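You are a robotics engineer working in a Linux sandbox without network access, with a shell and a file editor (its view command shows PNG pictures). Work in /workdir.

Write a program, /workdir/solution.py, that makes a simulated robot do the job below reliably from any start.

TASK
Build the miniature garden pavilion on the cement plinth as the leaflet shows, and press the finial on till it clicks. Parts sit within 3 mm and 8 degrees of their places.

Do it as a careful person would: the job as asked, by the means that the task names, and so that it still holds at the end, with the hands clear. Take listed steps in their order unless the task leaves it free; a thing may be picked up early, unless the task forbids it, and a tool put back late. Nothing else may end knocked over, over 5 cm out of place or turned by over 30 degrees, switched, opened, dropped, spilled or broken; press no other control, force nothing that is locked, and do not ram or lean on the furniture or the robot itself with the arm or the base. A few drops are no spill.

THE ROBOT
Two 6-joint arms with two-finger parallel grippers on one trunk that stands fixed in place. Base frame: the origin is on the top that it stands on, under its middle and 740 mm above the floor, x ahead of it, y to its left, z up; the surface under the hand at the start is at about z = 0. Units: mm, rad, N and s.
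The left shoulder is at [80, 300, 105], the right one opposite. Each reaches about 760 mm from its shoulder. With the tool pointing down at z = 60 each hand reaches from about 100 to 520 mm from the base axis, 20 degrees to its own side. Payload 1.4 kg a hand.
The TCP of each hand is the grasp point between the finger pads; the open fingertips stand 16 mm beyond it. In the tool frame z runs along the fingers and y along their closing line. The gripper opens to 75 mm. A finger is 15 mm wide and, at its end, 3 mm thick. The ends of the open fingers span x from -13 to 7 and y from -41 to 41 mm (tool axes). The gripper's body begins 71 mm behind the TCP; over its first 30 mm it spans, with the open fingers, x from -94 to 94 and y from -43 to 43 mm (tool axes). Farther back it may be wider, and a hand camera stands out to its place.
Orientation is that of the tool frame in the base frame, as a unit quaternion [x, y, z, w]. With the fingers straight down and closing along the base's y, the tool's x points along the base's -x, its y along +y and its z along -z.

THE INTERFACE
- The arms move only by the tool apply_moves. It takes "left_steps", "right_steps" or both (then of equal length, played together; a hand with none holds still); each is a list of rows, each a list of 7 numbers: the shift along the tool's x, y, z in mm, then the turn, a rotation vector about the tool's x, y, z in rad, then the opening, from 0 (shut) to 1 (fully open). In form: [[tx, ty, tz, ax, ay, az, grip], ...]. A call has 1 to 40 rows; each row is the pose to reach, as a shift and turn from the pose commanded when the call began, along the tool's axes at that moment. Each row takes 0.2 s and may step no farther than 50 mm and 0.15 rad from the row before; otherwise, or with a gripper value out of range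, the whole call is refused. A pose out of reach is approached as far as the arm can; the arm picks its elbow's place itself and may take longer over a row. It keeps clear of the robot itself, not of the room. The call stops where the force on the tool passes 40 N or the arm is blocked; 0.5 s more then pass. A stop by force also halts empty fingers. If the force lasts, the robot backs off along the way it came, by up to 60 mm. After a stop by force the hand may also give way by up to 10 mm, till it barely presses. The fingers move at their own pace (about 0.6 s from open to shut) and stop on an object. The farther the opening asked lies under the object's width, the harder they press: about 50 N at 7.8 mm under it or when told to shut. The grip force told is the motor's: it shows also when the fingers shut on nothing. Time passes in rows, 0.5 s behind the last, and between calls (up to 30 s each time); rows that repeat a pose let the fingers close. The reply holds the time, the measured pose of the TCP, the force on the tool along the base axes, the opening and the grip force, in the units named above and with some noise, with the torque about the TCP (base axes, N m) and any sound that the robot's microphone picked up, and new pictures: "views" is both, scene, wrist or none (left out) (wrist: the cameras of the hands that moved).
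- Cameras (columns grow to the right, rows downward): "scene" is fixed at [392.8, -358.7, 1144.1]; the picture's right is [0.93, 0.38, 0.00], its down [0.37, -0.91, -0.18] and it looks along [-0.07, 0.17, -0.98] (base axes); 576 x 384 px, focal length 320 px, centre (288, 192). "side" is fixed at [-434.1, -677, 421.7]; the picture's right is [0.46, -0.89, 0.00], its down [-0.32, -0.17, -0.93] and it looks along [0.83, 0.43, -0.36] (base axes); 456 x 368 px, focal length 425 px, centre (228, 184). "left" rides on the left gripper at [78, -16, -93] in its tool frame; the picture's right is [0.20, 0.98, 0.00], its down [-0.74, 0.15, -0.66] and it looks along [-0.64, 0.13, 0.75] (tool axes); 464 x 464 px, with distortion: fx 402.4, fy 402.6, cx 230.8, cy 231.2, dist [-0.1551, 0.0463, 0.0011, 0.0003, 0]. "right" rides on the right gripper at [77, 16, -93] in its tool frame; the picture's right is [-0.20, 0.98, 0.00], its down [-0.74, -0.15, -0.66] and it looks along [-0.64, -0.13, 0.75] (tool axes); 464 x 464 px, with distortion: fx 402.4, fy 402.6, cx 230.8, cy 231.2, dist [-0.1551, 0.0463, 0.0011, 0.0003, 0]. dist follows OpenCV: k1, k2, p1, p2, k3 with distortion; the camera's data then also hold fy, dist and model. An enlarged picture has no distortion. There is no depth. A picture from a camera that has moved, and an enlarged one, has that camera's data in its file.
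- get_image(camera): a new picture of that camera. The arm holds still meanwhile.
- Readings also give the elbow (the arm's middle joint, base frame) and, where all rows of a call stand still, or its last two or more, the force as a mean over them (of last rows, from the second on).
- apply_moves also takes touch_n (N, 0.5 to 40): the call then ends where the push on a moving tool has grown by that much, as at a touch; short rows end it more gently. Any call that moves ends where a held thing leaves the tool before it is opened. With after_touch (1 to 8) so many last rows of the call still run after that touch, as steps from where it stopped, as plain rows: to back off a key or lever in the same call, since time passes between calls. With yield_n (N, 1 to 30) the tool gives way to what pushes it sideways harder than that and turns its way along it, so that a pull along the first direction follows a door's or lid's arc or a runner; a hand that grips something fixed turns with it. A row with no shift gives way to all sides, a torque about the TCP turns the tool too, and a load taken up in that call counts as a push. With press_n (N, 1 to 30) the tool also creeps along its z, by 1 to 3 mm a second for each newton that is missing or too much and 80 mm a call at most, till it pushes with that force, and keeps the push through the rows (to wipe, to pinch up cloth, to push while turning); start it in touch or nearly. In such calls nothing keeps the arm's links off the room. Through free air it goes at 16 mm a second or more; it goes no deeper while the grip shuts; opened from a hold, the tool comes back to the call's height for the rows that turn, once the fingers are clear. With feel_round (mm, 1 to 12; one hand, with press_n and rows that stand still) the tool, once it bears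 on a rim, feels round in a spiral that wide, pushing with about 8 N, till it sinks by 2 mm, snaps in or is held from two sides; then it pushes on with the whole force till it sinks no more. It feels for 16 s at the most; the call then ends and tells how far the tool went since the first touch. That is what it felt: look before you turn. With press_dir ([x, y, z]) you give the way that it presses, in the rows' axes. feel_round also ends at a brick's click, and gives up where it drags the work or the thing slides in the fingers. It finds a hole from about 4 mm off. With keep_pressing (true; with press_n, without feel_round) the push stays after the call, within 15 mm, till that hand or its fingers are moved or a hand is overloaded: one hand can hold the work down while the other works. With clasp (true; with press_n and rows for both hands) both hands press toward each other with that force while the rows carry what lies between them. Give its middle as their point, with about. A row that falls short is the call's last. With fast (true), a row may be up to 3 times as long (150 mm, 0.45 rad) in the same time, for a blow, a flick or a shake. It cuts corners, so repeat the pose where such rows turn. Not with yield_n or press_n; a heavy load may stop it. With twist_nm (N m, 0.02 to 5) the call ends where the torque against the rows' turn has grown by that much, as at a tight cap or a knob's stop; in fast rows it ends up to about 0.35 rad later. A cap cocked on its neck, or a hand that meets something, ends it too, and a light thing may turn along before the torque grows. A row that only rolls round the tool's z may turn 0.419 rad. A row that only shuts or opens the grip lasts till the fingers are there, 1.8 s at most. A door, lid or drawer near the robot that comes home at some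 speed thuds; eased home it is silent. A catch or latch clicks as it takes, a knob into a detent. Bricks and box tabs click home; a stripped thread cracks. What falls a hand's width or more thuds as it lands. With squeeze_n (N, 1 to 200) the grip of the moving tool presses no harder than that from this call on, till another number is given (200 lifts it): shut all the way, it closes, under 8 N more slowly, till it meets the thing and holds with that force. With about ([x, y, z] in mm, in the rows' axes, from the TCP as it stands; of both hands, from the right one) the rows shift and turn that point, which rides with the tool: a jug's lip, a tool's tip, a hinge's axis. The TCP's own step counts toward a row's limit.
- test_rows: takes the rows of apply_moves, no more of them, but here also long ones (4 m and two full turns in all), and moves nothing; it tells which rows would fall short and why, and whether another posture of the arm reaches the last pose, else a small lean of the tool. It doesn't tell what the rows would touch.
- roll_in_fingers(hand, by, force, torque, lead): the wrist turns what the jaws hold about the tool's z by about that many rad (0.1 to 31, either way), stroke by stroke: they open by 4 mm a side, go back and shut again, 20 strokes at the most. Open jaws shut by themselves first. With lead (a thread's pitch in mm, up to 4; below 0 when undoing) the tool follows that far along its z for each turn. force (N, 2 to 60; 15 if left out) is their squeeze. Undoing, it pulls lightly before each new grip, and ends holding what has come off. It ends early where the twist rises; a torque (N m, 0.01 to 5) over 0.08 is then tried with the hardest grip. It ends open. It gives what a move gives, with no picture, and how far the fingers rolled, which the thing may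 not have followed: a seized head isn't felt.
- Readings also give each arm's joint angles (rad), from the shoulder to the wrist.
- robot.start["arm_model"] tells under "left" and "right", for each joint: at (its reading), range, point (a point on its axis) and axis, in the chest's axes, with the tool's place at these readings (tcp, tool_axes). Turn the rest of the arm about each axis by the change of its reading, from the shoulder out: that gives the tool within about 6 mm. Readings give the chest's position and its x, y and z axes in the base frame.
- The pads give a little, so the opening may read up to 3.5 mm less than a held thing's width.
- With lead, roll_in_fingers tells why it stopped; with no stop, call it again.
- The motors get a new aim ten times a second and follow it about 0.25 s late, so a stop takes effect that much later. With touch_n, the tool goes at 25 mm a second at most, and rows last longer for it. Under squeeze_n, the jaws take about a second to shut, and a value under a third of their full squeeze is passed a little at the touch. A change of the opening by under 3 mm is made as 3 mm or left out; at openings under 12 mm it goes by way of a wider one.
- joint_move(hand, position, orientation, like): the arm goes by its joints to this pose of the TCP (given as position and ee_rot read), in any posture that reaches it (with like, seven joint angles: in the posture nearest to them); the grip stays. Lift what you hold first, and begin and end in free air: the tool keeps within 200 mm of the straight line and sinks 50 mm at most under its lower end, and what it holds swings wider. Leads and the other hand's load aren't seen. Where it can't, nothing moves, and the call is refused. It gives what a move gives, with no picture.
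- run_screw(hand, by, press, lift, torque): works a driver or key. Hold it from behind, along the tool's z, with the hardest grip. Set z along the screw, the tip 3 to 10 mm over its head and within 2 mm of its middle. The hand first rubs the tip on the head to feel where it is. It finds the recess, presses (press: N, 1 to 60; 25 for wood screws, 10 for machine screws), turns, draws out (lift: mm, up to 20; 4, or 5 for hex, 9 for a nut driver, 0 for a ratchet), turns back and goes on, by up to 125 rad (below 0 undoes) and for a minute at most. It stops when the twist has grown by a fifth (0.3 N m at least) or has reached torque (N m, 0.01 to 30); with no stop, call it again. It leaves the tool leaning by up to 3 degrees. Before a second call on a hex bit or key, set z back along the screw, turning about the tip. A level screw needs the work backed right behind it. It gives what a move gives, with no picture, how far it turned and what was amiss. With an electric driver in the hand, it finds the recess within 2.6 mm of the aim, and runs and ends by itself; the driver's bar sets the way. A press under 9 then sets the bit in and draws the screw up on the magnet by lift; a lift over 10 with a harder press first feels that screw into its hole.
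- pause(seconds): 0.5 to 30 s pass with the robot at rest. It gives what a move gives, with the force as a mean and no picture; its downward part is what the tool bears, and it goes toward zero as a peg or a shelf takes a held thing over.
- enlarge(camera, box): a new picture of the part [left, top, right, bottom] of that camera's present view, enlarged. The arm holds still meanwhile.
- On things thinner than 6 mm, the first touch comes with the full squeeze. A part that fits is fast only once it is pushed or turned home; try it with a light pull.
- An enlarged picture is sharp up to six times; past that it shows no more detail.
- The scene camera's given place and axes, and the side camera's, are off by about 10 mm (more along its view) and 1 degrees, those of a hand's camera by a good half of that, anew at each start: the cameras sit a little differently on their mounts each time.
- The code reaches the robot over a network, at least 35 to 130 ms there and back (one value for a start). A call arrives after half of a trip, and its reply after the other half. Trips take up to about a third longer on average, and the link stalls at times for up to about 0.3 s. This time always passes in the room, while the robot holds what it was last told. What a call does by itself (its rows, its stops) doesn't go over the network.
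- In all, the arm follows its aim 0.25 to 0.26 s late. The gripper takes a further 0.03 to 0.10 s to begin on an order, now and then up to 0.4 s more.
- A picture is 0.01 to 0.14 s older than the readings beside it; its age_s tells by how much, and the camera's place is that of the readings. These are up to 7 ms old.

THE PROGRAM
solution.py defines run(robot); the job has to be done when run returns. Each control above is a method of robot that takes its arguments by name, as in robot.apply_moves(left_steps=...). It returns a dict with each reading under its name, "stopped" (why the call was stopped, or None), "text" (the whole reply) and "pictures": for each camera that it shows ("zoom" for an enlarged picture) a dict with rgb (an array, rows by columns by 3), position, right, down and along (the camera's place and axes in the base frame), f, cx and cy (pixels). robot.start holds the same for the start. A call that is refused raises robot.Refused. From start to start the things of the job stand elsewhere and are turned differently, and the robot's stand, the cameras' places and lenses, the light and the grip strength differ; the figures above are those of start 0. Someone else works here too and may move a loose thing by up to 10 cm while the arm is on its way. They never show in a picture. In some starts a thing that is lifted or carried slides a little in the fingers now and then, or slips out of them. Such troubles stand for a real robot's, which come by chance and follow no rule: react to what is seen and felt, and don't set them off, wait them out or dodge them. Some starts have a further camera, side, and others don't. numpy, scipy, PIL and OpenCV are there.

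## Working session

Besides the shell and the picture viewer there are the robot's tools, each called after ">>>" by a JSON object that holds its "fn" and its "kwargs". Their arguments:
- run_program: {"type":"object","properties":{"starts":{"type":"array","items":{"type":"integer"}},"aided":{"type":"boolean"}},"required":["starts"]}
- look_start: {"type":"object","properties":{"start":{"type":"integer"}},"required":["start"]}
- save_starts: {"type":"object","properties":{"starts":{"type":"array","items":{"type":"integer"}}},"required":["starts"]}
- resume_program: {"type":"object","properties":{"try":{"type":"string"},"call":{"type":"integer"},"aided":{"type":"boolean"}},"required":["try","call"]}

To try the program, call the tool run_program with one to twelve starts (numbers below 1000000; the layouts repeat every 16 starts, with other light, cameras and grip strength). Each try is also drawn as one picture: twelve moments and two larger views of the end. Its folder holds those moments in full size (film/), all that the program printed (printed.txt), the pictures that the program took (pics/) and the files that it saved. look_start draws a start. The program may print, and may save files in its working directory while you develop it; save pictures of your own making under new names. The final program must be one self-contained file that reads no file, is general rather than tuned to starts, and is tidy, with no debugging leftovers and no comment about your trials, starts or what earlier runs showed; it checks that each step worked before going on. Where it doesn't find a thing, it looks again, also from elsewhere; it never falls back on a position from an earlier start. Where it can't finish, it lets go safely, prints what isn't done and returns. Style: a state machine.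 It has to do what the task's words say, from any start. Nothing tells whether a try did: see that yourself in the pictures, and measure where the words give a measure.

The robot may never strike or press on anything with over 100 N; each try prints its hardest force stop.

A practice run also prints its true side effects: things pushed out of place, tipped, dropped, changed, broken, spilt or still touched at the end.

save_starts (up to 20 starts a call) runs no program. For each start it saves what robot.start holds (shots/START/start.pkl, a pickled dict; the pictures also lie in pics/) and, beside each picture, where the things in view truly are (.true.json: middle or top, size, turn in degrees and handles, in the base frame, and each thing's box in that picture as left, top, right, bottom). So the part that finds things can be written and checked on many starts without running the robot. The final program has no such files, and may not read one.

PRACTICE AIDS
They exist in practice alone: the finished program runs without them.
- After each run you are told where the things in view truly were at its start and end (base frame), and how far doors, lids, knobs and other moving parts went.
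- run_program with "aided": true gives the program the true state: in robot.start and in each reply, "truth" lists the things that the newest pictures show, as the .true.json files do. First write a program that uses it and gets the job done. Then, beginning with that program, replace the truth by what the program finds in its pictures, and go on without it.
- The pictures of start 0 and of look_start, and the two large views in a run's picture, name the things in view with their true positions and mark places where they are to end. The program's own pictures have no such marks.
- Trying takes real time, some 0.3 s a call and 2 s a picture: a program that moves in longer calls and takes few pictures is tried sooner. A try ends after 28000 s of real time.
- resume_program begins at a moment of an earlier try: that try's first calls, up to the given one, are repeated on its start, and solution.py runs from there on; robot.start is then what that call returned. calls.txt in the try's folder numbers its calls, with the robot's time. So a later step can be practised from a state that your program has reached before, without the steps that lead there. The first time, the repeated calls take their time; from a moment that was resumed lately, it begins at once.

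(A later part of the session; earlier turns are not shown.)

```bash
cd /workdir && cat src/10_geometry* src/20_shape* src/25_parts* src/30_belief*
```

```text
from functools import cached_property, lru_cache

import cv2
import numpy as np
from scipy.spatial import ConvexHull
from scipy.spatial.transform import Rotation

# ----------------------------------------------------------------------------
# Poses: 4x4 matrices, mm and rad. A small change of pose is (shift, turn).
# ----------------------------------------------------------------------------

X, Y, Z = np.eye(3)
DEG = np.pi / 180


def turn(vector):
    return cv2.Rodrigues(np.asarray(vector, float))[0]


def turn_vector(R):
    return Rotation.from_matrix(R).as_rotvec()


def spin(axis, angles):
    """Rotations about one unit axis, for any array of angles."""
    K, a = np.cross(np.eye(3), axis), np.asarray(angles, float)[..., None, None]
    return np.eye(3) + np.sin(a) * K + (1 - np.cos(a)) * (K @ K)


def nearest_rotation(M):
    u, _, vt = np.linalg.svd(M)
    return u @ vt


def pose(R=np.eye(3), p=(0, 0, 0)):
    T = np.zeros(np.broadcast_shapes(np.shape(R)[:-2], np.shape(p)[:-1]) + (4, 4))
    T[..., :3, :3], T[..., :3, 3], T[..., 3, 3] = R, p, 1
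    return T


def flat_pose(x, y, z=0.0, yaw=0.0):
    return pose(spin(Z, yaw), (x, y, z))


def inverse(T):
    return pose(T[:3, :3].T, -T[:3, :3].T @ T[:3, 3])


def carry(T, points):
    moved = np.asarray(points, float) @ np.swapaxes(T[..., :3, :3], -1, -2)
    return moved + (T[:3, 3] if T.ndim == 2 else T[..., None, :3, 3])


def nudge(T, change):
    return T @ pose(turn(change[3:]), change[:3])


def gap(A, B):
    """The change, along A's axes, that takes A to B."""
    D = inverse(A) @ B
    return np.r_[D[:3, 3], turn_vector(D[:3, :3])]


def shifted(T, by):
    return pose(T[..., :3, :3], T[..., :3, 3] + by)


def yaw_of(T):
    return np.arctan2(T[1, 0] - T[0, 1], T[0, 0] + T[1, 1])


def lean_of(T):
    return np.arccos(np.clip(T[2, 2], -1, 1))


def length(v):
    return float(np.linalg.norm(v))


def unit(v):
    return np.asarray(v, float) / max(length(v), 1e-9)


def wrapped(angle):
    return (angle + np.pi) % (2 * np.pi) - np.pi


def adjoint(T):
    A = np.zeros((6, 6))
    A[:3, :3] = A[3:, 3:] = T[:3, :3]
    A[:3, 3:] = np.cross(T[:3, 3], T[:3, :3].T).T
    return A


def spread(shift, degrees):
    """A pose's covariance from standard deviations; each argument is one number or three."""
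    return np.diag(np.r_[np.ones(3) * shift, np.ones(3) * degrees * DEG] ** 2)


def in_axes(R, covariance):
    """A covariance given along outer axes, for a frame that is turned by R against them."""
    A = adjoint(pose(R.T))
    return A @ covariance @ A.T



# ----------------------------------------------------------------------------
# Shapes: convex solids that fill space, and the edges that a camera sees.
# ----------------------------------------------------------------------------

def rectangle(width, depth, x=0.0, y=0.0):
    return np.array([[-1, -1], [1, -1], [1, 1], [-1, 1]]) * [width / 2, depth / 2] + [x, y]


def square(width, x=0.0, y=0.0):
    return rectangle(width, width, x, y)


def circle(radius, x=0.0, y=0.0, n=32):
    a = np.arange(n) * 2 * np.pi / n
    return np.c_[x + radius * np.cos(a), y + radius * np.sin(a)]


def at_height(outline, z):
    return np.c_[outline, np.full(len(outline), float(z))]


class Shape:
    def __init__(self):
        self.solids, self.lines, self.flanks = [], [], []

    def solid(self, *corners):
        self.solids.append(np.vstack(corners).astype(float))
        return self

    def stroke(self, points):
        self.lines += list(zip(points, points[1:]))
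        return self

    def rim(self, outline, z):
        return self.stroke(at_height(np.vstack([outline, outline[:1]]), z))

    def loft(self, low, z0, high, z1, foot=True, top=True, sides=True):
        A, B = at_height(low, z0), at_height(high, z1)
        for outline, z in [(low, z0)] * foot + [(high, z1)] * top:
            self.rim(outline, z)
        self.lines += list(zip(A, B)) * sides
        return self.solid(A, B)

    def block(self, outline, z0, z1, **edges):
        return self.loft(outline, z0, outline, z1, **edges)

    def filler(self, outline, z0, z1):
        return self.block(outline, z0, z1, foot=False, top=False, sides=False)

    def lathe(self, profile, rims):
        """A body turned about z, from (radius, height) pairs; rims: the pairs that show as circles."""
        for (r0, z0), (r1, z1) in zip(profile, profile[1:]):
            if z1 > z0:
                self.solid(at_height(circle(r0, n=16), z0), at_height(circle(r1, n=16), z1))
                self.flanks.append((r0, z0, r1, z1))
        for k in rims:
            self.rim(circle(profile[k][0]), profile[k][1])
        return self

    @cached_property
    def corners(self):
        return np.vstack(self.solids)

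    @cached_property
    def middle(self):
        return (self.corners.min(0) + self.corners.max(0)) / 2

    @cached_property
    def radius(self):
        return np.linalg.norm(self.corners - self.middle, axis=1).max()

    @cached_property
    def faces(self):
        """Each solid's face planes."""
        planes = [ConvexHull(corners).equations for corners in self.solids]
        return [p[np.unique(p.round(3), axis=0, return_index=True)[1]] for p in planes]

    @cached_property
    def _packed(self):
        return np.vstack(self.faces), np.cumsum([0] + [len(f) for f in self.faces[:-1]])

    @cached_property
    def skin(self):
        """Points spread evenly over the surface."""
        random = np.random.default_rng(0)
        tiles = np.vstack([corners[ConvexHull(corners).simplices] for corners in self.solids])
        area = np.linalg.norm(np.cross(tiles[:, 1] - tiles[:, 0], tiles[:, 2] - tiles[:, 0]), axis=1)
        chosen = tiles[random.choice(len(tiles), 300, p=area / area.sum())]
        return np.einsum("nk,nkj->nj", random.dirichlet(np.ones(3), len(chosen)), chosen)

    def edges(self, eye):
        """The fixed edges, and the outlines of round flanks as seen from eye."""
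        lines = list(self.lines)
        away, bearing = max(np.hypot(*eye[:2]), 1e-6), np.arctan2(eye[1], eye[0])
        for r0, z0, r1, z1 in self.flanks:
            cosine = (r0 + (r1 - r0) / (z1 - z0) * (eye[2] - z0)) / away
            for side in (-1, 1) if abs(cosine) < 1 else ():
                a = bearing + side * np.arccos(cosine)
                lines.append(([r0 * np.cos(a), r0 * np.sin(a), z0], [r1 * np.cos(a), r1 * np.sin(a), z1]))
        return np.array(lines, float).reshape(-1, 2, 3)

    def hides(self, points, eye, grow=-0.12):
        planes, first = self._packed
        out = points @ planes[:, :3].T + planes[:, 3] - grow
        rate = (eye - points) @ planes[:, :3].T + 1e-12
        cross = -out / rate
        enter = np.maximum.reduceat(np.where(rate < 0, cross, 0), first, axis=1)
        leave = np.minimum.reduceat(np.where(rate > 0, cross, 1), first, axis=1)
        return (np.maximum(enter, 0) < np.minimum(leave, 1)).any(1)


class Balls:
    """Something that only ever hides other things."""

    def __init__(self, centres, radius):
        self.centres, self.radius = centres, radius

    def hides(self, points, eye, grow=0.0):
        rays, to = points - eye, self.centres - eye
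        share = np.clip(rays @ to.T / (rays ** 2).sum(1)[:, None], 0, 1)
        return (np.linalg.norm(rays[:, None] * share[..., None] - to, axis=2) < self.radius + grow).any(1)


# ----------------------------------------------------------------------------
# The kit, and the leaflet's steps. Each thing's origin is under its middle;
# the plinth's is under the middle of the posts, with the step toward -y.
# ----------------------------------------------------------------------------

CORNERS = square(100)
TIER = 30.0


def plinth_shape():
    shape = Shape().block(rectangle(164, 194, 0, -15), 0, 14.5).block(square(136), 14.5, TIER)
    for x, y in CORNERS:
        shape.rim(square(17, x, y), TIER)
    for radius, x, y in (8.6, -29, -14), (8.6, 29, -14), (10.6, 0, 4):
        shape.rim(circle(radius, x, y), TIER)
    return shape.rim(rectangle(47.6, 33.2, 0, -87.2), 14.5)


def step_shape():
    shape = Shape().filler(rectangle(46, 32), 0, 12).filler(rectangle(46, 18, 0, 7), 12, 20)
    profile = np.array([(-16, 1), (-16, 12), (-2, 12), (-2, 20), (16, 20), (16, 1), (-16, 1)])
    ends = [np.c_[np.full(len(profile), x), profile] for x in (-23, 23)]
    shape.lines += list(zip(*ends))[:-1]
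    return shape.stroke(ends[0]).stroke(ends[1])


def post_shape():
    shape = Shape().block(square(16), 1, 12, top=False, sides=False).filler(square(14), 0, 1).filler(square(8), 12, 88)
    for x, y in square(2):
        shape.filler(square(5.5, 5.25 * x, 5.25 * y), 12, 91)
        shape.stroke(np.array([(8 * x, 8 * y, 1), (8 * x, 8 * y, 91)]))
        shape.stroke(np.array([(8 * x, 2.5 * y, 12), (8 * x, 2.5 * y, 91), (8 * x, 8 * y, 91),
                               (2.5 * x, 8 * y, 91), (2.5 * x, 8 * y, 12)]))
    return shape.lathe([(3.3, 88), (3.3, 98), (1.7, 100)], [2])


def frame_shape():
    shape = Shape()
    for width in 118, 84:
        shape.rim(square(width), 0).rim(square(width), 12)
        shape.lines += list(zip(at_height(square(width), 0), at_height(square(width), 12)))
    for side in -50.5, 50.5:
        shape.filler(rectangle(118, 17, 0, side), 0, 12).filler(rectangle(17, 118, side, 0), 0, 12)
    for x, y in CORNERS:
        shape.rim(circle(4, x, y, 16), 12)
    return shape


def large_roof_shape():
    shape = Shape().block(square(82.8), 2, 8, top=False).filler(square(79), 0, 2).block(square(156), 8, 12)
    shape.loft(square(156), 12, square(90), 22, False, False, False).loft(square(90), 22, square(30), 41, False, False, False)
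    return shape.block(square(30), 41, 62.6, foot=False).filler(square(27.2), 62.6, 64)


def small_roof_shape():
    shape = Shape().block(square(86), 0, 4).loft(square(86), 4, square(17.6), 25.5, False, False, False)
    return shape.lathe([(8, 25.5), (8, 40), (2.37, 40), (2.37, 47.5), (1.1, 49)], [0, 1])


def finial_shape():
    return Shape().lathe([(7.5, 0), (7.5, 10.4), (4.4, 13.5), (6.5, 16.6), (0.7, 27)], [0, 1, 3])


def leaflet_shape():
    low, high = rectangle(420, 193), rectangle(420, 2, 0, 57)
    face = np.vstack([at_height(low[:2], 0), at_height(high[1::-1], 265), at_height(low[:1], 0)])
    return Shape().solid(at_height(low, 0), at_height(high, 265)).stroke(face)


class Colour:
    def __init__(self, hues, saturations, least_light=0):
        self.hues, self.saturations, self.least_light = hues, saturations, least_light

    def is_like(self, other):
        return all(a[0] < b[1] and b[0] < a[1] for a, b in ((self.hues, other.hues), (self.saturations, other.saturations)))

    def mask(self, view):
        hue, saturation, light = view.colours
        return (((hue - self.hues[0]) % 360 <= self.hues[1] - self.hues[0]) & (light > self.least_light)
                & (saturation >= self.saturations[0]) & (saturation <= self.saturations[1]))


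TOP = Colour((197, 245), (0.12, 0.6))
GREY = Colour((0, 360), (0, 0.15), 65)
GREEN = Colour((140, 197), (0.25, 9))
RED = Colour((-20, 40), (0.22, 9))
ORANGE = Colour((15, 46), (0.38, 9))
BROWN = Colour((0, 55), (0.11, 0.55))
PINE = Colour((45, 80), (0.18, 9))
GOLD = Colour((62, 100), (0.3, 9))


class Kind:
    """turns: how often it looks the same in a turn about z (ROUND: always).
    holds: where it can be pinched, as the first arguments of Grasp.
    lying: the turns, in degrees, that take it from upright to the other ways in which it lies still."""

    def __init__(self, name, shape, colour, turns, holds=(), lying=()):
        self.name, self.shape, self.colour, self.turns, self.holds = name, shape, colour, turns, holds
        self.rests = [pose(turn(vector * DEG)) for vector in (0 * Z, *lying)]
        self.rests = [shifted(T, -np.r_[carry(T, shape.middle)[:2], carry(T, shape.corners)[:, 2].min()]) for T in self.rests]

    def equals(self, T):
        return T @ flat_pose(0, 0, 0, np.arange(self.turns) * 2 * np.pi / self.turns)

    def yaws(self, rest, last):
        """The turns on the top that are worth trying in a search, around the last one; the leaflet faces the robot."""
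        middle, half = (-90 * DEG, 45) if self is LEAFLET else (last, 180 / self.turns if lean_of(rest) < 0.1 else 180)
        return middle + np.arange(-half, half + 1, 15 if self.shape.radius < 60 else 7.5) * DEG


def nearest_equal(kind, T, near):
    """Of the poses in which a thing at T looks the same, the one that is turned least against near."""
    angle = yaw_of(inverse(T) @ near)
    step = 2 * np.pi / kind.turns
    return T @ flat_pose(0, 0, 0, angle if kind.turns == ROUND else round(angle / step) * step)


ROUND = 24
PLINTH = Kind("plinth", plinth_shape(), GREY, 1)
RACK = Kind("parts holder", Shape().block(rectangle(230, 130), 0, 18), PINE, 2)
LEAFLET = Kind("leaflet", leaflet_shape(), GREY, 1)
STEP = Kind("step block", step_shape(), GREY, 1,
            [(0, 7, z, way, 46, cost) for z, cost in ((12, 0), (15.5, 1)) for way in (90, -90)]
            + [(0, 7, 17.5, way, 18, 2) for way in (0, 180)] + [(0, 0, 8, way, 32, 1) for way in (0, 180)],
            [-90 * X, 90 * Y, -90 * Y])
STOOL = Kind("drum stool", Shape().lathe([(7.1, 0), (7.85, 0.7), (7.85, 23.6), (7.1, 25)], [1, 2, 3]), GREEN, ROUND,
             [(0, 0, 16, 0, 15.8, 0), (0, 0, 19.5, 0, 15.8, 0.7)], [90 * Y])
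TABLE = Kind("miniature table", Shape().lathe([(10, 0), (10, 28), (15.6, 28), (15.6, 37)], [0, 2, 3]), GREY, ROUND,
             [(0, 0, 30, 0, 31.2, 0), (0, 0, 33, 0, 31.2, 0.7)], [79 * Y, 180 * Y])
POST = Kind("grooved post", post_shape(), RED, 4,
            [(0, 0, z, 0, 16, cost) for z, cost in ((42, 0.3), (58, 0), (76, 0.6))], [90 * Y])
SCREEN = Kind("lattice screen", Shape().block(rectangle(90.4, 4), 0, 70), PINE, 2,
              [(x, 0, z, 0, 4, abs(x) / 60 + cost) for x in (-26, 0, 26) for z, cost in ((24, 0.3), (42, 0), (58, 0.2))], [90 * X])
RAILING = Kind("low railing", Shape().block(rectangle(90.4, 4), 0, 32), PINE, 2,
               [(x, 0, z, 0, 4, abs(x) / 60 + cost) for x in (-26, 0, 26) for z, cost in ((21, 0), (25, 0.3))], [90 * X])
FRAME = Kind("beam frame", frame_shape(), BROWN, 4,
             [(0, y, z, 0, 17, cost) for y in (-50.5, 50.5) for z, cost in ((6, 0), (8, 0.4), (9.5, 1.5))])
LARGE_ROOF = Kind("large roof", large_roof_shape(), ORANGE, 4, [(0, 0, 50, 0, 30, 0), (0, 0, 54, 0, 30, 0.5)])
SMALL_ROOF = Kind("small roof", small_roof_shape(), ORANGE, 4,
                  [(0, 0, z, way, 16, cost) for z, cost in ((32, 0), (35, 0.6)) for way in range(0, 90, 15)])
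FINIAL = Kind("finial", finial_shape(), GOLD, ROUND, [(0, 0, 10, 0, 15, 0), (0, 0, 7.5, 90, 27, 2, 1), (0, 0, 7.5, -90, 27, 2, 1)], [97 * Y])


class Place:
    """A part's place; depth: how far it sinks from where it first meets its seat; on: the parts that make the seat."""

    def __init__(self, kind, x, y, z, depth, on=None, degrees=0):
        self.kind, self.T, self.depth, self.on = kind, flat_pose(x, y, z, degrees * DEG), depth, on


LEAFLET_STEPS = [
    [Place(STEP, 0, -87.2, 7, 7.5)],
    [Place(STOOL, -29, -14, 18, 12), Place(STOOL, 29, -14, 18, 12), Place(TABLE, 0, 4, 18, 12)],
    [Place(POST, x, y, 18, 12) for x, y in CORNERS],
    [Place(SCREEN, 0, 50, TIER, 80, POST)],
    [Place(RAILING, x, 0, TIER, 80, POST, 90) for x in (-50, 50)],
    [Place(FRAME, 0, 0, 110, 8, POST)],
    [Place(LARGE_ROOF, 0, 0, 114, 8, FRAME)],
    [Place(SMALL_ROOF, 0, 0, 171.5, 6.5, LARGE_ROOF)],
    [Place(FINIAL, 0, 0, 211.5, 9, SMALL_ROOF)],
]
RACK_SLOTS = ([Place(POST, x, -45, 6, 12) for x in (-90, -30, 30, 90)]
              + [Place(RAILING, x, 5, 6, 12) for x in (-55, 55)] + [Place(SCREEN, 0, 47, 6, 12)])


# ----------------------------------------------------------------------------
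# What is known of all poses: one Kalman filter over a tree of frames.
# ----------------------------------------------------------------------------

class Frame:
    def __init__(self, belief, parent, local, covariance):
        self.belief, self.block = belief, slice(len(belief.cov), len(belief.cov) + len(covariance))
        belief.frames.append(self)
        belief.cov = np.pad(belief.cov, (0, len(covariance)))
        self.reset(parent, local, covariance)

    def reset(self, parent, local, covariance):
        self.parent, self.local = parent, local
        self.belief.cov[self.block] = self.belief.cov[:, self.block] = 0
        self.loosen(covariance)

    def loosen(self, covariance):
        self.belief.cov[self.block, self.block] += covariance

    def fade(self, keep, covariance):
        """Lets an offset that wanders with this covariance drift back toward nothing."""
        self.local = nudge(np.eye(4), keep * gap(np.eye(4), self.local))
        self.belief.cov[self.block] *= keep
        self.belief.cov[:, self.block] *= keep
        self.loosen((1 - keep ** 2) * covariance)

    def change(self, by):
        self.local = nudge(self.local, by)

    def own_rates(self):
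        return np.eye(6)

    @property
    def T(self):
        return self.local if self.parent is None else self.parent.T @ self.local

    def rates(self, seen_from=None):
        """How the pose changes with the filter's state."""
        J = np.zeros((6, len(self.belief.cov)))
        J[:, self.block] = self.own_rates()
        if self.parent is not None:
            J += adjoint(inverse(self.local)) @ self.parent.rates()
        if seen_from is not None:
            J -= adjoint(inverse(self.T) @ seen_from.T) @ seen_from.rates()
        return J

    def covariance(self, seen_from=None):
        J = self.rates(seen_from)
        return J @ self.belief.cov @ J.T + 1e-10 * np.eye(6)

    def hang_on(self, parent):
        """From now on the frame moves with another parent."""
        A = np.eye(len(self.belief.cov))
        A[self.block] = self.rates(parent)
        self.belief.cov = A @ self.belief.cov @ A.T
        self.parent, self.local = parent, self.T if parent is None else inverse(parent.T) @ self.T


class Belief:
    def __init__(self):
        self.frames, self.cov = [], np.zeros((0, 0))

    def learn(self, frame, seen_from, T, information, pull=np.zeros(6), floor=np.zeros((6, 6))):
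        """Takes in a measurement of a pose, given as its information and gradient at T, plus a floor of noise."""
        total = np.zeros(len(self.cov))
        for _ in range(3):
            J = frame.rates(seen_from)
            now = frame.T if seen_from is None else inverse(seen_from.T) @ frame.T
            cross = self.cov @ J.T
            gain = cross @ np.linalg.inv(np.eye(6) + information @ (floor + J @ cross))
            step = gain @ (pull + information @ (gap(now, T) + J @ total)) - total
            total += step
            for each in self.frames:
                each.change(step[each.block])
        self.cov = self.cov - gain @ information @ cross.T
        self.cov = (self.cov + self.cov.T) / 2


class Thing(Frame):
    """A thing of the job. place: where it has been built in; known: whether it is where it is believed to be;
    sunk: how far it has to be lifted straight up to come free."""

    def __init__(self, belief, kind):
        super().__init__(belief, None, np.eye(4), spread(0, 0))
        self.kind, self.shape, self.place, self.known, self.sunk = kind, kind.shape, None, False, 0

    @property
    def middle(self):
        return carry(self.T, self.shape.middle)
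```

```bash
cd /workdir && cat src/35_vision* src/40_chain*
```

```text
# ----------------------------------------------------------------------------
# Vision: a shape's pose is found by laying its edges on those of a picture.
# ----------------------------------------------------------------------------

def told_pose(picture):
    return pose(nearest_rotation(np.array([picture[k] for k in ("right", "down", "along")], float).T), picture["position"])


class View:
    """A picture without distortion, taken from the frame camera."""
    MARGIN = 60

    def __init__(self, picture, camera):
        self.camera, self.f, self.centre = camera, picture["f"], np.array([picture["cx"], picture["cy"]]) - 0.5
        self.rgb = np.ascontiguousarray(picture["rgb"])
        self.size = np.array(self.rgb.shape[1::-1])
        self.image = cv2.GaussianBlur(np.log(self.rgb.astype(np.float32) + 25), (0, 0), 0.8)
        self.grain = float(np.median(np.linalg.norm(self.image[2::3, ::3] - self.image[:-2:3, ::3], axis=2))) / 2
        self._coarse, self._masks = {}, {}

    @cached_property
    def colours(self):
        """Each pixel's hue in degrees, its saturation and its brightness."""
        rgb = cv2.GaussianBlur(self.rgb.astype(np.float32), (0, 0), 0.8)
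        red, green, blue = cv2.split(np.log(rgb + 8))
        saturation, hue = cv2.cartToPolar(red - green - 0.01, green - blue - 0.06, angleInDegrees=True)
        return hue, saturation, rgb[..., 1]

    def mask(self, colour):
        if colour not in self._masks:
            self._masks[colour] = colour.mask(self).astype(np.float32)
        return self._masks[colour]

    def project(self, points):
        """The pixels of points that are given in the camera's frame."""
        return points[..., :2] / np.maximum(points[..., 2:], 1.0) * self.f + self.centre

    def at(self, image, points):
        """What an image of this view holds at these points of the room; 0 outside of it."""
        pixels = self.project(carry(inverse(self.camera.T), np.atleast_2d(points))).astype(np.float32)
        pixels = pixels.reshape(len(pixels), -1, 2)
        return cv2.remap(image, pixels, None, cv2.INTER_LINEAR).reshape(np.shape(points)[:-1])

    def contains(self, pixels, border=4):
        return ((pixels > border) & (pixels < self.size - 1 - border)).all(-1)

    def edge_offsets(self, pixels, normals, reach):
        """For each pixel: how far along its normal edges of the same direction lie, and how sure each is."""
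        steps = np.arange(-reach - 2, reach + 3)
        along = normals[:, ::-1] * [1, -1]
        strips = []
        for side in -2, 0, 2:
            at = (pixels[:, None] + normals[:, None] * steps[:, None] + side * along[:, None]).astype(np.float32)
            strips.append(cv2.remap(self.image, at[..., 0], at[..., 1], cv2.INTER_LINEAR, borderMode=cv2.BORDER_REPLICATE))
        mean = sum(strips) / 3
        across = np.linalg.norm(mean[:, 2:] - mean[:, :-2], axis=2) / 2
        lengthwise = np.linalg.norm(strips[2] - strips[0], axis=2)[:, 2:-2] / 4
        a, b, c = across[:, :-2], across[:, 1:-1], across[:, 2:]
        floor = 0.005 + 1.2 * self.grain
        peak = (b >= a) & (b > c) & (b > floor) & (lengthwise < 0.5 * b + self.grain)
        offsets = steps[2:-2] + np.clip(0.5 * (a - c) / np.minimum(a - 2 * b + c, -1e-9), -1, 1)
        return offsets, np.where(peak, np.minimum(np.sqrt(b / (5 * floor)), 1), 0)

    def coarse_edges(self, shrink):
        """Smooth maps of the edges in 12 directions, on a grid that is shrink pixels wide."""
        if shrink not in self._coarse:
            small = cv2.resize(self.image, None, fx=1 / shrink, fy=1 / shrink, interpolation=cv2.INTER_AREA)
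            gx, gy = cv2.Sobel(small, cv2.CV_32F, 1, 0) / 8, cv2.Sobel(small, cv2.CV_32F, 0, 1) / 8
            maps = []
            for a in np.arange(12) * np.pi / 12:
                across = np.linalg.norm(gx * np.cos(a) + gy * np.sin(a), axis=2)
                along = np.linalg.norm(gy * np.cos(a) - gx * np.sin(a), axis=2)
                edge = np.sqrt(np.clip((across - 1.5 * along - 0.5 * self.grain) / 0.08, 0, 1))
                maps.append(cv2.GaussianBlur(edge, (0, 0), 0.8) - 0.7 * cv2.GaussianBlur(edge, (0, 0), 4))
            self._coarse[shrink] = np.pad(np.array(maps, np.float32), [(0, 0)] + [(self.MARGIN, self.MARGIN)] * 2)
        return self._coarse[shrink]


class Sight:
    """A shape in a view. T: its pose in the camera's frame, expected with this covariance.
    beside, before: (shape, pose, halo) of what may hide it, in its own frame and in the camera's."""
    EDGE_NOISE = 1.5

    def __init__(self, view, shape, T, covariance, beside=(), before=()):
        self.view, self.shape, self.beside, self.before = view, shape, beside, before
        self.T, self.expected, self.covariance, self.firmness = T, T, covariance, np.linalg.inv(covariance)

    def showing(self, points):
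        """Which of these points of the shape the camera can see."""
        back, seen = inverse(self.T), carry(self.T, points)
        keep = np.flatnonzero(self.view.contains(self.view.project(seen)) & (seen[:, 2] > 15))
        covers = [(self.shape, np.eye(4), -0.12), *self.beside] + [(s, back @ T, halo) for s, T, halo in self.before]
        for shape, T, halo in covers:
            into = inverse(T)
            keep = keep[~shape.hides(carry(into, points[keep]), carry(into, back[:3, 3]), halo)]
        return keep

    def sample(self, step=5.0):
        """Spreads points over the edges that show."""
        lines = self.shape.edges(inverse(self.T)[:3, 3])
        ends = self.view.project(carry(self.T, lines))
        span = np.linalg.norm(ends[:, 1] - ends[:, 0], axis=1) + 1e-9
        marks = np.r_[0, np.cumsum(np.minimum(span, 1500) * (carry(self.T, lines)[..., 2] > 15).all(1))]
        at = np.arange(step / 2, marks[-1], step)
        line = np.searchsorted(marks, at) - 1
        points = lines[line, 0] + (lines[line, 1] - lines[line, 0]) * ((at - marks[line]) / np.diff(marks)[line])[:, None]
        keep = self.showing(points)
        self.points = points[keep]
        self.normals = ((ends[:, 1] - ends[:, 0]) / span[:, None])[line[keep], ::-1] * [-1, 1]
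        return len(keep)

    def pixels(self):
        return self.view.project(carry(self.T, self.points))

    def rates(self, directions):
        """How the points move along these picture directions as the pose changes."""
        Q = carry(self.T, self.points)
        g = np.c_[directions, -(directions * Q[:, :2]).sum(1) / Q[:, 2]] * self.view.f / Q[:, 2:] @ self.T[:3, :3]
        return np.c_[g, np.cross(self.points, g)]

    def refine(self, widths):
        """Fits the pose to ever nearer edges. support: the share of the shape's edges that the picture bears out."""
        self.support, self.information, self.pull = 0.0, np.zeros((6, 6)), np.zeros(6)
        for width in widths:
            if self.sample() < 6:
                return
            start, rows = self.pixels(), np.arange(len(self.points))
            offsets, sureness = self.view.edge_offsets(start, self.normals, int(2.5 * width) + 1)
            for last in False, False, False, False, True:
                left = offsets - ((self.pixels() - start) * self.normals).sum(1)[:, None]
                weights = sureness / (1 + (left / width) ** 2) ** 2
                best, J = weights.argmax(1), self.rates(self.normals)
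                weighted = J.T * weights[rows, best] / max(self.EDGE_NOISE, width) ** 2
                self.information, self.pull = weighted @ J, weighted @ left[rows, best]
                if not last:
                    self.T = nudge(self.T, np.linalg.solve(self.information + self.firmness,
                                                           self.pull + self.firmness @ gap(self.T, self.expected)))
            self.support = float((sureness / (1 + (left / 1.6) ** 2) ** 2).max(1).mean())

    @property
    def strain(self):
        off = gap(self.expected, self.T)
        return float(off @ self.firmness @ off)

    def shares(self, colour):
        """How much of what faces the camera is in sight, and how much of that has this colour."""
        skin = self.shape.skin
        seen = skin[self.showing(skin)]
        if len(seen) < 3:
            return 0.0, 0.0
        facing = (~self.shape.hides(skin, inverse(self.T)[:3, 3])).sum()
        return len(seen) / facing, float(self.view.at(self.view.mask(colour), carry(self.view.camera.T @ self.T, seen)).mean())

    def is_of(self, colour):
        """Whether the shape is there: by its edges alone, or by them and its colour."""
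        return self.merit > 0.62 or self.merit > 0.45 and self.shares(colour)[1] > 0.2

    def apartness(self, colour):
        """How much of what lies right around the shape has another colour."""
        outline = cv2.convexHull(self.view.project(carry(self.T, self.shape.corners)).astype(np.int32))
        ring = cv2.fillConvexPoly(cv2.polylines(np.zeros(self.view.size[::-1], np.uint8), [outline], True, 1, 16), outline, 0)
        return 1 - cv2.mean(self.view.mask(colour), ring)[0]

    def guesses(self, draws):
        """Poses that lay the shape's edges on edges of the picture, each with its score, the best first."""
        if self.sample(7.0) < 8:
            return []
        keep = np.linspace(0, len(self.points) - 1, min(len(self.points), 200)).astype(int)
        self.points, self.normals = self.points[keep], self.normals[keep]
        pixels, C = self.pixels(), self.covariance
        J = np.stack([self.rates(np.tile(d, (len(keep), 1))) for d in np.eye(2)], 1)
        slide = J.mean(0)
        S = slide @ C @ slide.T + np.eye(2)
        gain = C @ slide.T @ np.linalg.inv(S)
        shrink = 3 if np.ptp(pixels, axis=0).max() > 130 else 2
        reach = np.minimum(np.ceil(3 * np.sqrt(np.diag(S)) / shrink), View.MARGIN - 2).astype(int) + 1
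        grid = np.stack(np.meshgrid(*[np.arange(-r, r + 1) for r in reach]), -1)
        unlikely = 0.004 * np.einsum("...i,ij,...j", grid * shrink, np.linalg.inv(S), grid * shrink)
        windows = np.lib.stride_tricks.sliding_window_view(self.view.coarse_edges(shrink), grid.shape[:2], axis=(1, 2))
        layer = np.round(np.arctan2(self.normals[:, 1], self.normals[:, 0]) * 12 / np.pi).astype(int) % 12
        random, root, found = np.random.default_rng(0), np.linalg.cholesky(C), []
        for k in range(draws):
            later = k > draws // 2
            change = (found[k % 5][1] if later else 0) + root @ random.normal(size=6) * (0.4 if later else 1.1) * (k > 0)
            change -= gain @ slide @ change
            cells = np.round((pixels + J @ change + 0.5) / shrink - 0.5).astype(int) + View.MARGIN - reach
            cells = np.clip(cells, 0, np.array(windows.shape[2:0:-1]) - 1)
            score = windows[layer, cells[:, 1], cells[:, 0]].mean(0) - unlikely
            best = np.unravel_index(score.argmax(), score.shape)
            found = sorted(found + [(score[best], change + gain @ (grid[best] * shrink))], key=lambda each: -each[0])
        chosen = []
        for score, change in found:
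            if all(((J @ (change - other)) ** 2).sum(1).mean() > 9 for _, other in chosen):
                chosen.append((score, change))
        return [(score, nudge(self.T, change)) for score, change in chosen]

    def blur(self):
        """By how many pixels the edges may lie off where they are expected."""
        J = self.rates(self.normals)
        return np.sqrt(np.einsum("ni,ij,nj->", J, self.covariance, J) / len(J))

    @property
    def merit(self):
        return self.support * min(len(self.points) / 12, 1) - 0.003 * self.strain

    def search(self, count=3, draws=50):
        """Finds the pose, from as far as it may be."""
        if self.sample() >= 6 and self.blur() > 1.5:
            tried = []
            for self.T in [self.T] + [T for _, T in self.guesses(draws)[:count]]:
                self.refine((4.0, 2.2, 1.2))
                tried.append((self.merit, self.T))
            self.T = max(tried, key=lambda each: each[0])[1]
        self.refine((1.8, 1.2))
        return self


def box_around(whole, seen, radius):
    """The part of a camera's picture that shows a ball, whose middle is given in the camera's frame."""
    size = np.array(whole["rgb"].shape[1::-1])
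    part = size * np.clip(2 * radius * whole["f"] / seen[2] / size.min(), 1 / 8, 1)
    corner = np.clip(seen[:2] / seen[2] * whole["f"] + [whole["cx"], whole["cy"]] - part / 2, 0, size - part)
    return np.r_[corner, corner + part].astype(int).tolist()


def mosaic(whole, tiles, zoom):
    """One sharp picture from enlarged tiles, each matched in brightness to the whole picture."""
    size = tuple(zoom * np.array(whole["rgb"].shape[1::-1]))
    plain = cv2.resize(whole["rgb"], size, interpolation=cv2.INTER_CUBIC)
    sharp = dict(whole, rgb=plain.copy(), **{key: whole[key] * zoom for key in ("f", "cx", "cy")})
    for tile in tiles:
        scale = sharp["f"] / tile["f"]
        M = np.c_[scale * np.eye(2), [sharp[c] - 0.5 - scale * (tile[c] - 0.5) for c in ("cx", "cy")]]
        laid = cv2.warpAffine(tile["rgb"], M, size, flags=cv2.INTER_CUBIC, borderMode=cv2.BORDER_REPLICATE)
        inside = cv2.warpAffine(np.ones(tile["rgb"].shape[:2], np.uint8), M, size, flags=cv2.INTER_NEAREST) > 0
        gain = np.median((plain[inside][::7] + 1.0) / (laid[inside][::7] + 1.0))
        sharp["rgb"][inside] = np.clip(laid[inside] * gain, 0, 255)
    return sharp


# ----------------------------------------------------------------------------
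# The arm's build: its joints, and the room that it and its gripper take up.
# ----------------------------------------------------------------------------

JOINTS = [0, 1, 3, 4, 5, 6]
SHOULDER, ELBOW = 1, 2
FULL_GAP = 75.0
PAD = np.array([0.0, 0.0, 12.0])


def tool_axes(heading, tilt):
    """Fingers down with the camera behind, then tilted forward, then turned to this heading."""
    return spin(Z, heading) @ spin(-Y, tilt) @ np.diag([-1.0, 1.0, -1.0])


class Chain:
    """One upright joint, three that swing in one plane and a wrist whose two axes meet."""

    def __init__(self, start, side):
        model = start["arm_model"][side]
        self.limits = np.array(model["range"])[JOINTS]
        self.limits[0] = np.clip(self.limits[0], -115 * DEG, 115 * DEG)
        self.points = np.array(model["point"])[JOINTS] + start["chest position"]
        self.axes = np.array([unit(a) for a in np.array(model["axis"])[JOINTS]])
        zero = self.links(-np.array(model["at"])[JOINTS])
        tool = zero[5] @ pose(np.array(model["tool_axes"]).T, np.array(model["tcp"]) + start["chest position"])
        self.axes = np.array([T[:3, :3] @ a for T, a in zip(zero, self.axes)]).round()
        self.points = np.array([carry(T, p) for T, p in zip(zero, self.points)])
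        self.points[:, 1] = self.points[0, 1]
        self.points[3:, 0], self.points[4:, 2] = self.points[3:6:2, 0].mean(), self.points[4:, 2].mean()
        self.tool = pose(tool[:3, :3].round(), tool[:3, 3])
        self.base, self.wrist = self.points[0], carry(inverse(self.tool), self.points[5])
        forearm = self.points[3] - self.points[2]
        self.crook = np.arctan2(forearm[0], forearm[2])

    def links(self, q):
        """How each link has moved from where it is with all joints at zero."""
        moved = [np.eye(4)]
        for k, (axis, point) in enumerate(zip(self.axes, self.points)):
            R = spin(axis, q[..., k])
            moved.append(moved[-1] @ pose(R, point - R @ point))
        return np.stack(moved[1:], -3)

    def forward(self, q):
        return self.links(q)[..., 5, :, :] @ self.tool

    def jacobian(self, q, point=None):
        """The shift and turn of the TCP, or of another point, for each joint and along the base's axes."""
        links = self.links(q)
        axes = np.einsum("kij,kj->ki", links[:, :3, :3], self.axes)
        points = np.einsum("kij,kj->ki", links[:, :3, :3], self.points) + links[:, :3, 3]
        point = (links[5] @ self.tool)[:3, 3] if point is None else point
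        return np.vstack([np.cross(axes, point - points).T, axes.T])

    def weight(self, q):
        """About what torque the arm's own weight puts on each joint, in N m."""
        links, P = self.links(q), self.points
        masses = [(1, (P[1] + P[2]) / 2, 1.3), (2, (P[2] + P[3]) / 2, 1.1), (3, P[4], 0.45), (4, P[5], 0.4), (5, carry(self.tool, -90 * Z), 0.7)]
        return sum(-0.00981 * kg * self.jacobian(q, carry(links[k], point))[2] * (np.arange(6) <= k) for k, point, kg in masses)

    def solve(self, T):
        """The joint angles for each pose, limits aside; NaN where it is too far."""
        wrist = T[..., :3, :3] @ self.wrist + T[..., :3, 3] - self.base
        bearing, side = np.arctan2(wrist[..., 1], wrist[..., 0]), self.axes[4, 0]
        M = spin(Z, -bearing) @ T[..., :3, :3] @ self.tool[:3, :3].T
        pitch = np.arctan2(side * M[..., 0, 1], side * M[..., 2, 1])
        upper, fore, last = np.linalg.norm(np.diff(self.points[1:5], axis=0), axis=1)
        shoulder = self.points[1] - self.base
        out = np.hypot(wrist[..., 0], wrist[..., 1]) - shoulder[0] - last * np.sin(pitch)
        up = wrist[..., 2] - shoulder[2] - last * np.cos(pitch)
        cosine = (out ** 2 + up ** 2 - upper ** 2 - fore ** 2) / (2 * upper * fore)
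        bend = np.arccos(np.where(np.abs(cosine) < 1, cosine, np.nan))
        lean = np.arctan2(out, up) - np.arctan2(fore * np.sin(bend), upper + fore * np.cos(bend))
        return np.stack([bearing * self.axes[0, 2], lean, bend - self.crook, wrapped(pitch - lean - bend + self.crook),
                         np.arccos(np.clip(M[..., 1, 1], -1, 1)),
                         np.arctan2(side * M[..., 1, 0], -side * M[..., 1, 2])], -1)

    def outreach(self, q):
        """How far the wrist stands out from the upright joint's axis; near that axis the arm would swing wildly."""
        lengths = np.linalg.norm(np.diff(self.points[1:5], axis=0), axis=1)
        leans = np.cumsum(q[..., 1:4], -1) + [0, self.crook, 0]
        return self.points[1, 0] - self.base[0] + np.sin(leans) @ lengths

    def strain(self, q):
        """What a posture costs: little in the middle of the joints' ranges, infinity at their ends."""
        room = np.minimum(q - self.limits[:, 0], self.limits[:, 1] - q) / DEG
        room[..., ELBOW] = np.minimum(room[..., ELBOW], (q[..., ELBOW] + self.crook) / DEG / 2 - 4)
        room[..., 4] = room[..., 4] / 3 - 2
        room = np.nan_to_num(room, nan=-1)
        return np.where(room.min(-1) > 3, (12 / np.maximum(room, 3) ** 1.3).sum(-1), np.inf)

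    def bones(self, q):
        """Points along the links, from the shoulder to the gripper's motor; the links are 45 mm thick around them."""
        links, P = self.links(q), self.points
        motor = carry(self.tool, self.wrist + Z * 50)
        spans = [(1, P[1], P[2], 7), (2, P[2] - 50 * X, P[3], 8), (3, P[3], P[4] - 30 * X, 3), (5, P[5], motor, 2)]
        return np.concatenate([carry(links[..., k, :, :], np.linspace(a, b, n)) for k, a, b, n in spans], -2)


FINGER_FRONT = np.array([(6.3, 0.0, 16), (6.5, 0.8, -11), (6.4, 2.9, -46), (6.4, 3.6, -58)])
FINGER_OUTSIDE = np.array([(6.3, 2.9, 16), (6.5, 7.5, -11), (6.4, 21.9, -46), (6.4, 27, -58)])
FINGER_BACK = np.array([(-4.2, 0, 16), (-17.2, 0.1, 2.5), (-52.6, 2.5, -36), (-94, 3.6, -52)])


@lru_cache(maxsize=None)
def gripper_shape(opening):
    """The fingers, with the edges that the hand's own camera sees, and the body behind them."""
    shape = Shape().filler(rectangle(106, max(90, opening + 56), -41, 0), -101, -56)
    for side in -1, 1:
        front, outside, back = [(line + Y * opening / 2) * [1, side, 1] for line in (FINGER_FRONT, FINGER_OUTSIDE, FINGER_BACK)]
        shape.stroke(np.vstack([outside[2::-1], front[:3]])).stroke(np.vstack([front[:1], back[:3]]))
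        for k in range(3):
            shape.solid(front[k:k + 2], outside[k:k + 2], back[k:k + 2], back[k:k + 2] + 3 * side * Y)
    return shape


@lru_cache(maxsize=None)
def gripper_cloud(opening, camera_side):
    """Points on the gripper and its camera, and for each the least of Room.MARGINS that it has to keep."""
    def along(line, step):
        return np.vstack([np.linspace(a, b, int(length(b - a) / step) + 2) for a, b in zip(line, line[1:])])

    def box(low, high, counts):
        grid = np.stack(np.meshgrid(*map(np.linspace, low, high, counts)), -1).reshape(-1, 3)
        return grid[((grid == low) | (grid == high)).any(1)]

    thick = FINGER_BACK + [[0, 3, 0], [0, 5, 0], [0, 14, 0], [0, 22, 0]]
    lines = [FINGER_FRONT, FINGER_OUTSIDE, FINGER_BACK, thick, (FINGER_FRONT + FINGER_BACK) / 2, (FINGER_OUTSIDE + thick) / 2]
    finger = np.vstack([along(line, 7) for line in lines]) + Y * opening / 2
    body = box((-94, -45, -101), (12, 45, -62), (6, 5, 2))
    camera = np.vstack([carry(pose(spin(Y, -41 * DEG), (88, 0, -106)), box((-17, -17, -17), (17, 17, 17), (3, 3, 3))),
                        along(np.array([(0, 0, -115), (70, 0, -115)]), 18)])
    points = np.vstack([finger, finger * [1, -1, 1], body, camera + Y * 16 * camera_side])
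    return points, (np.arange(len(points)) >= 2 * len(finger)).astype(int)
```

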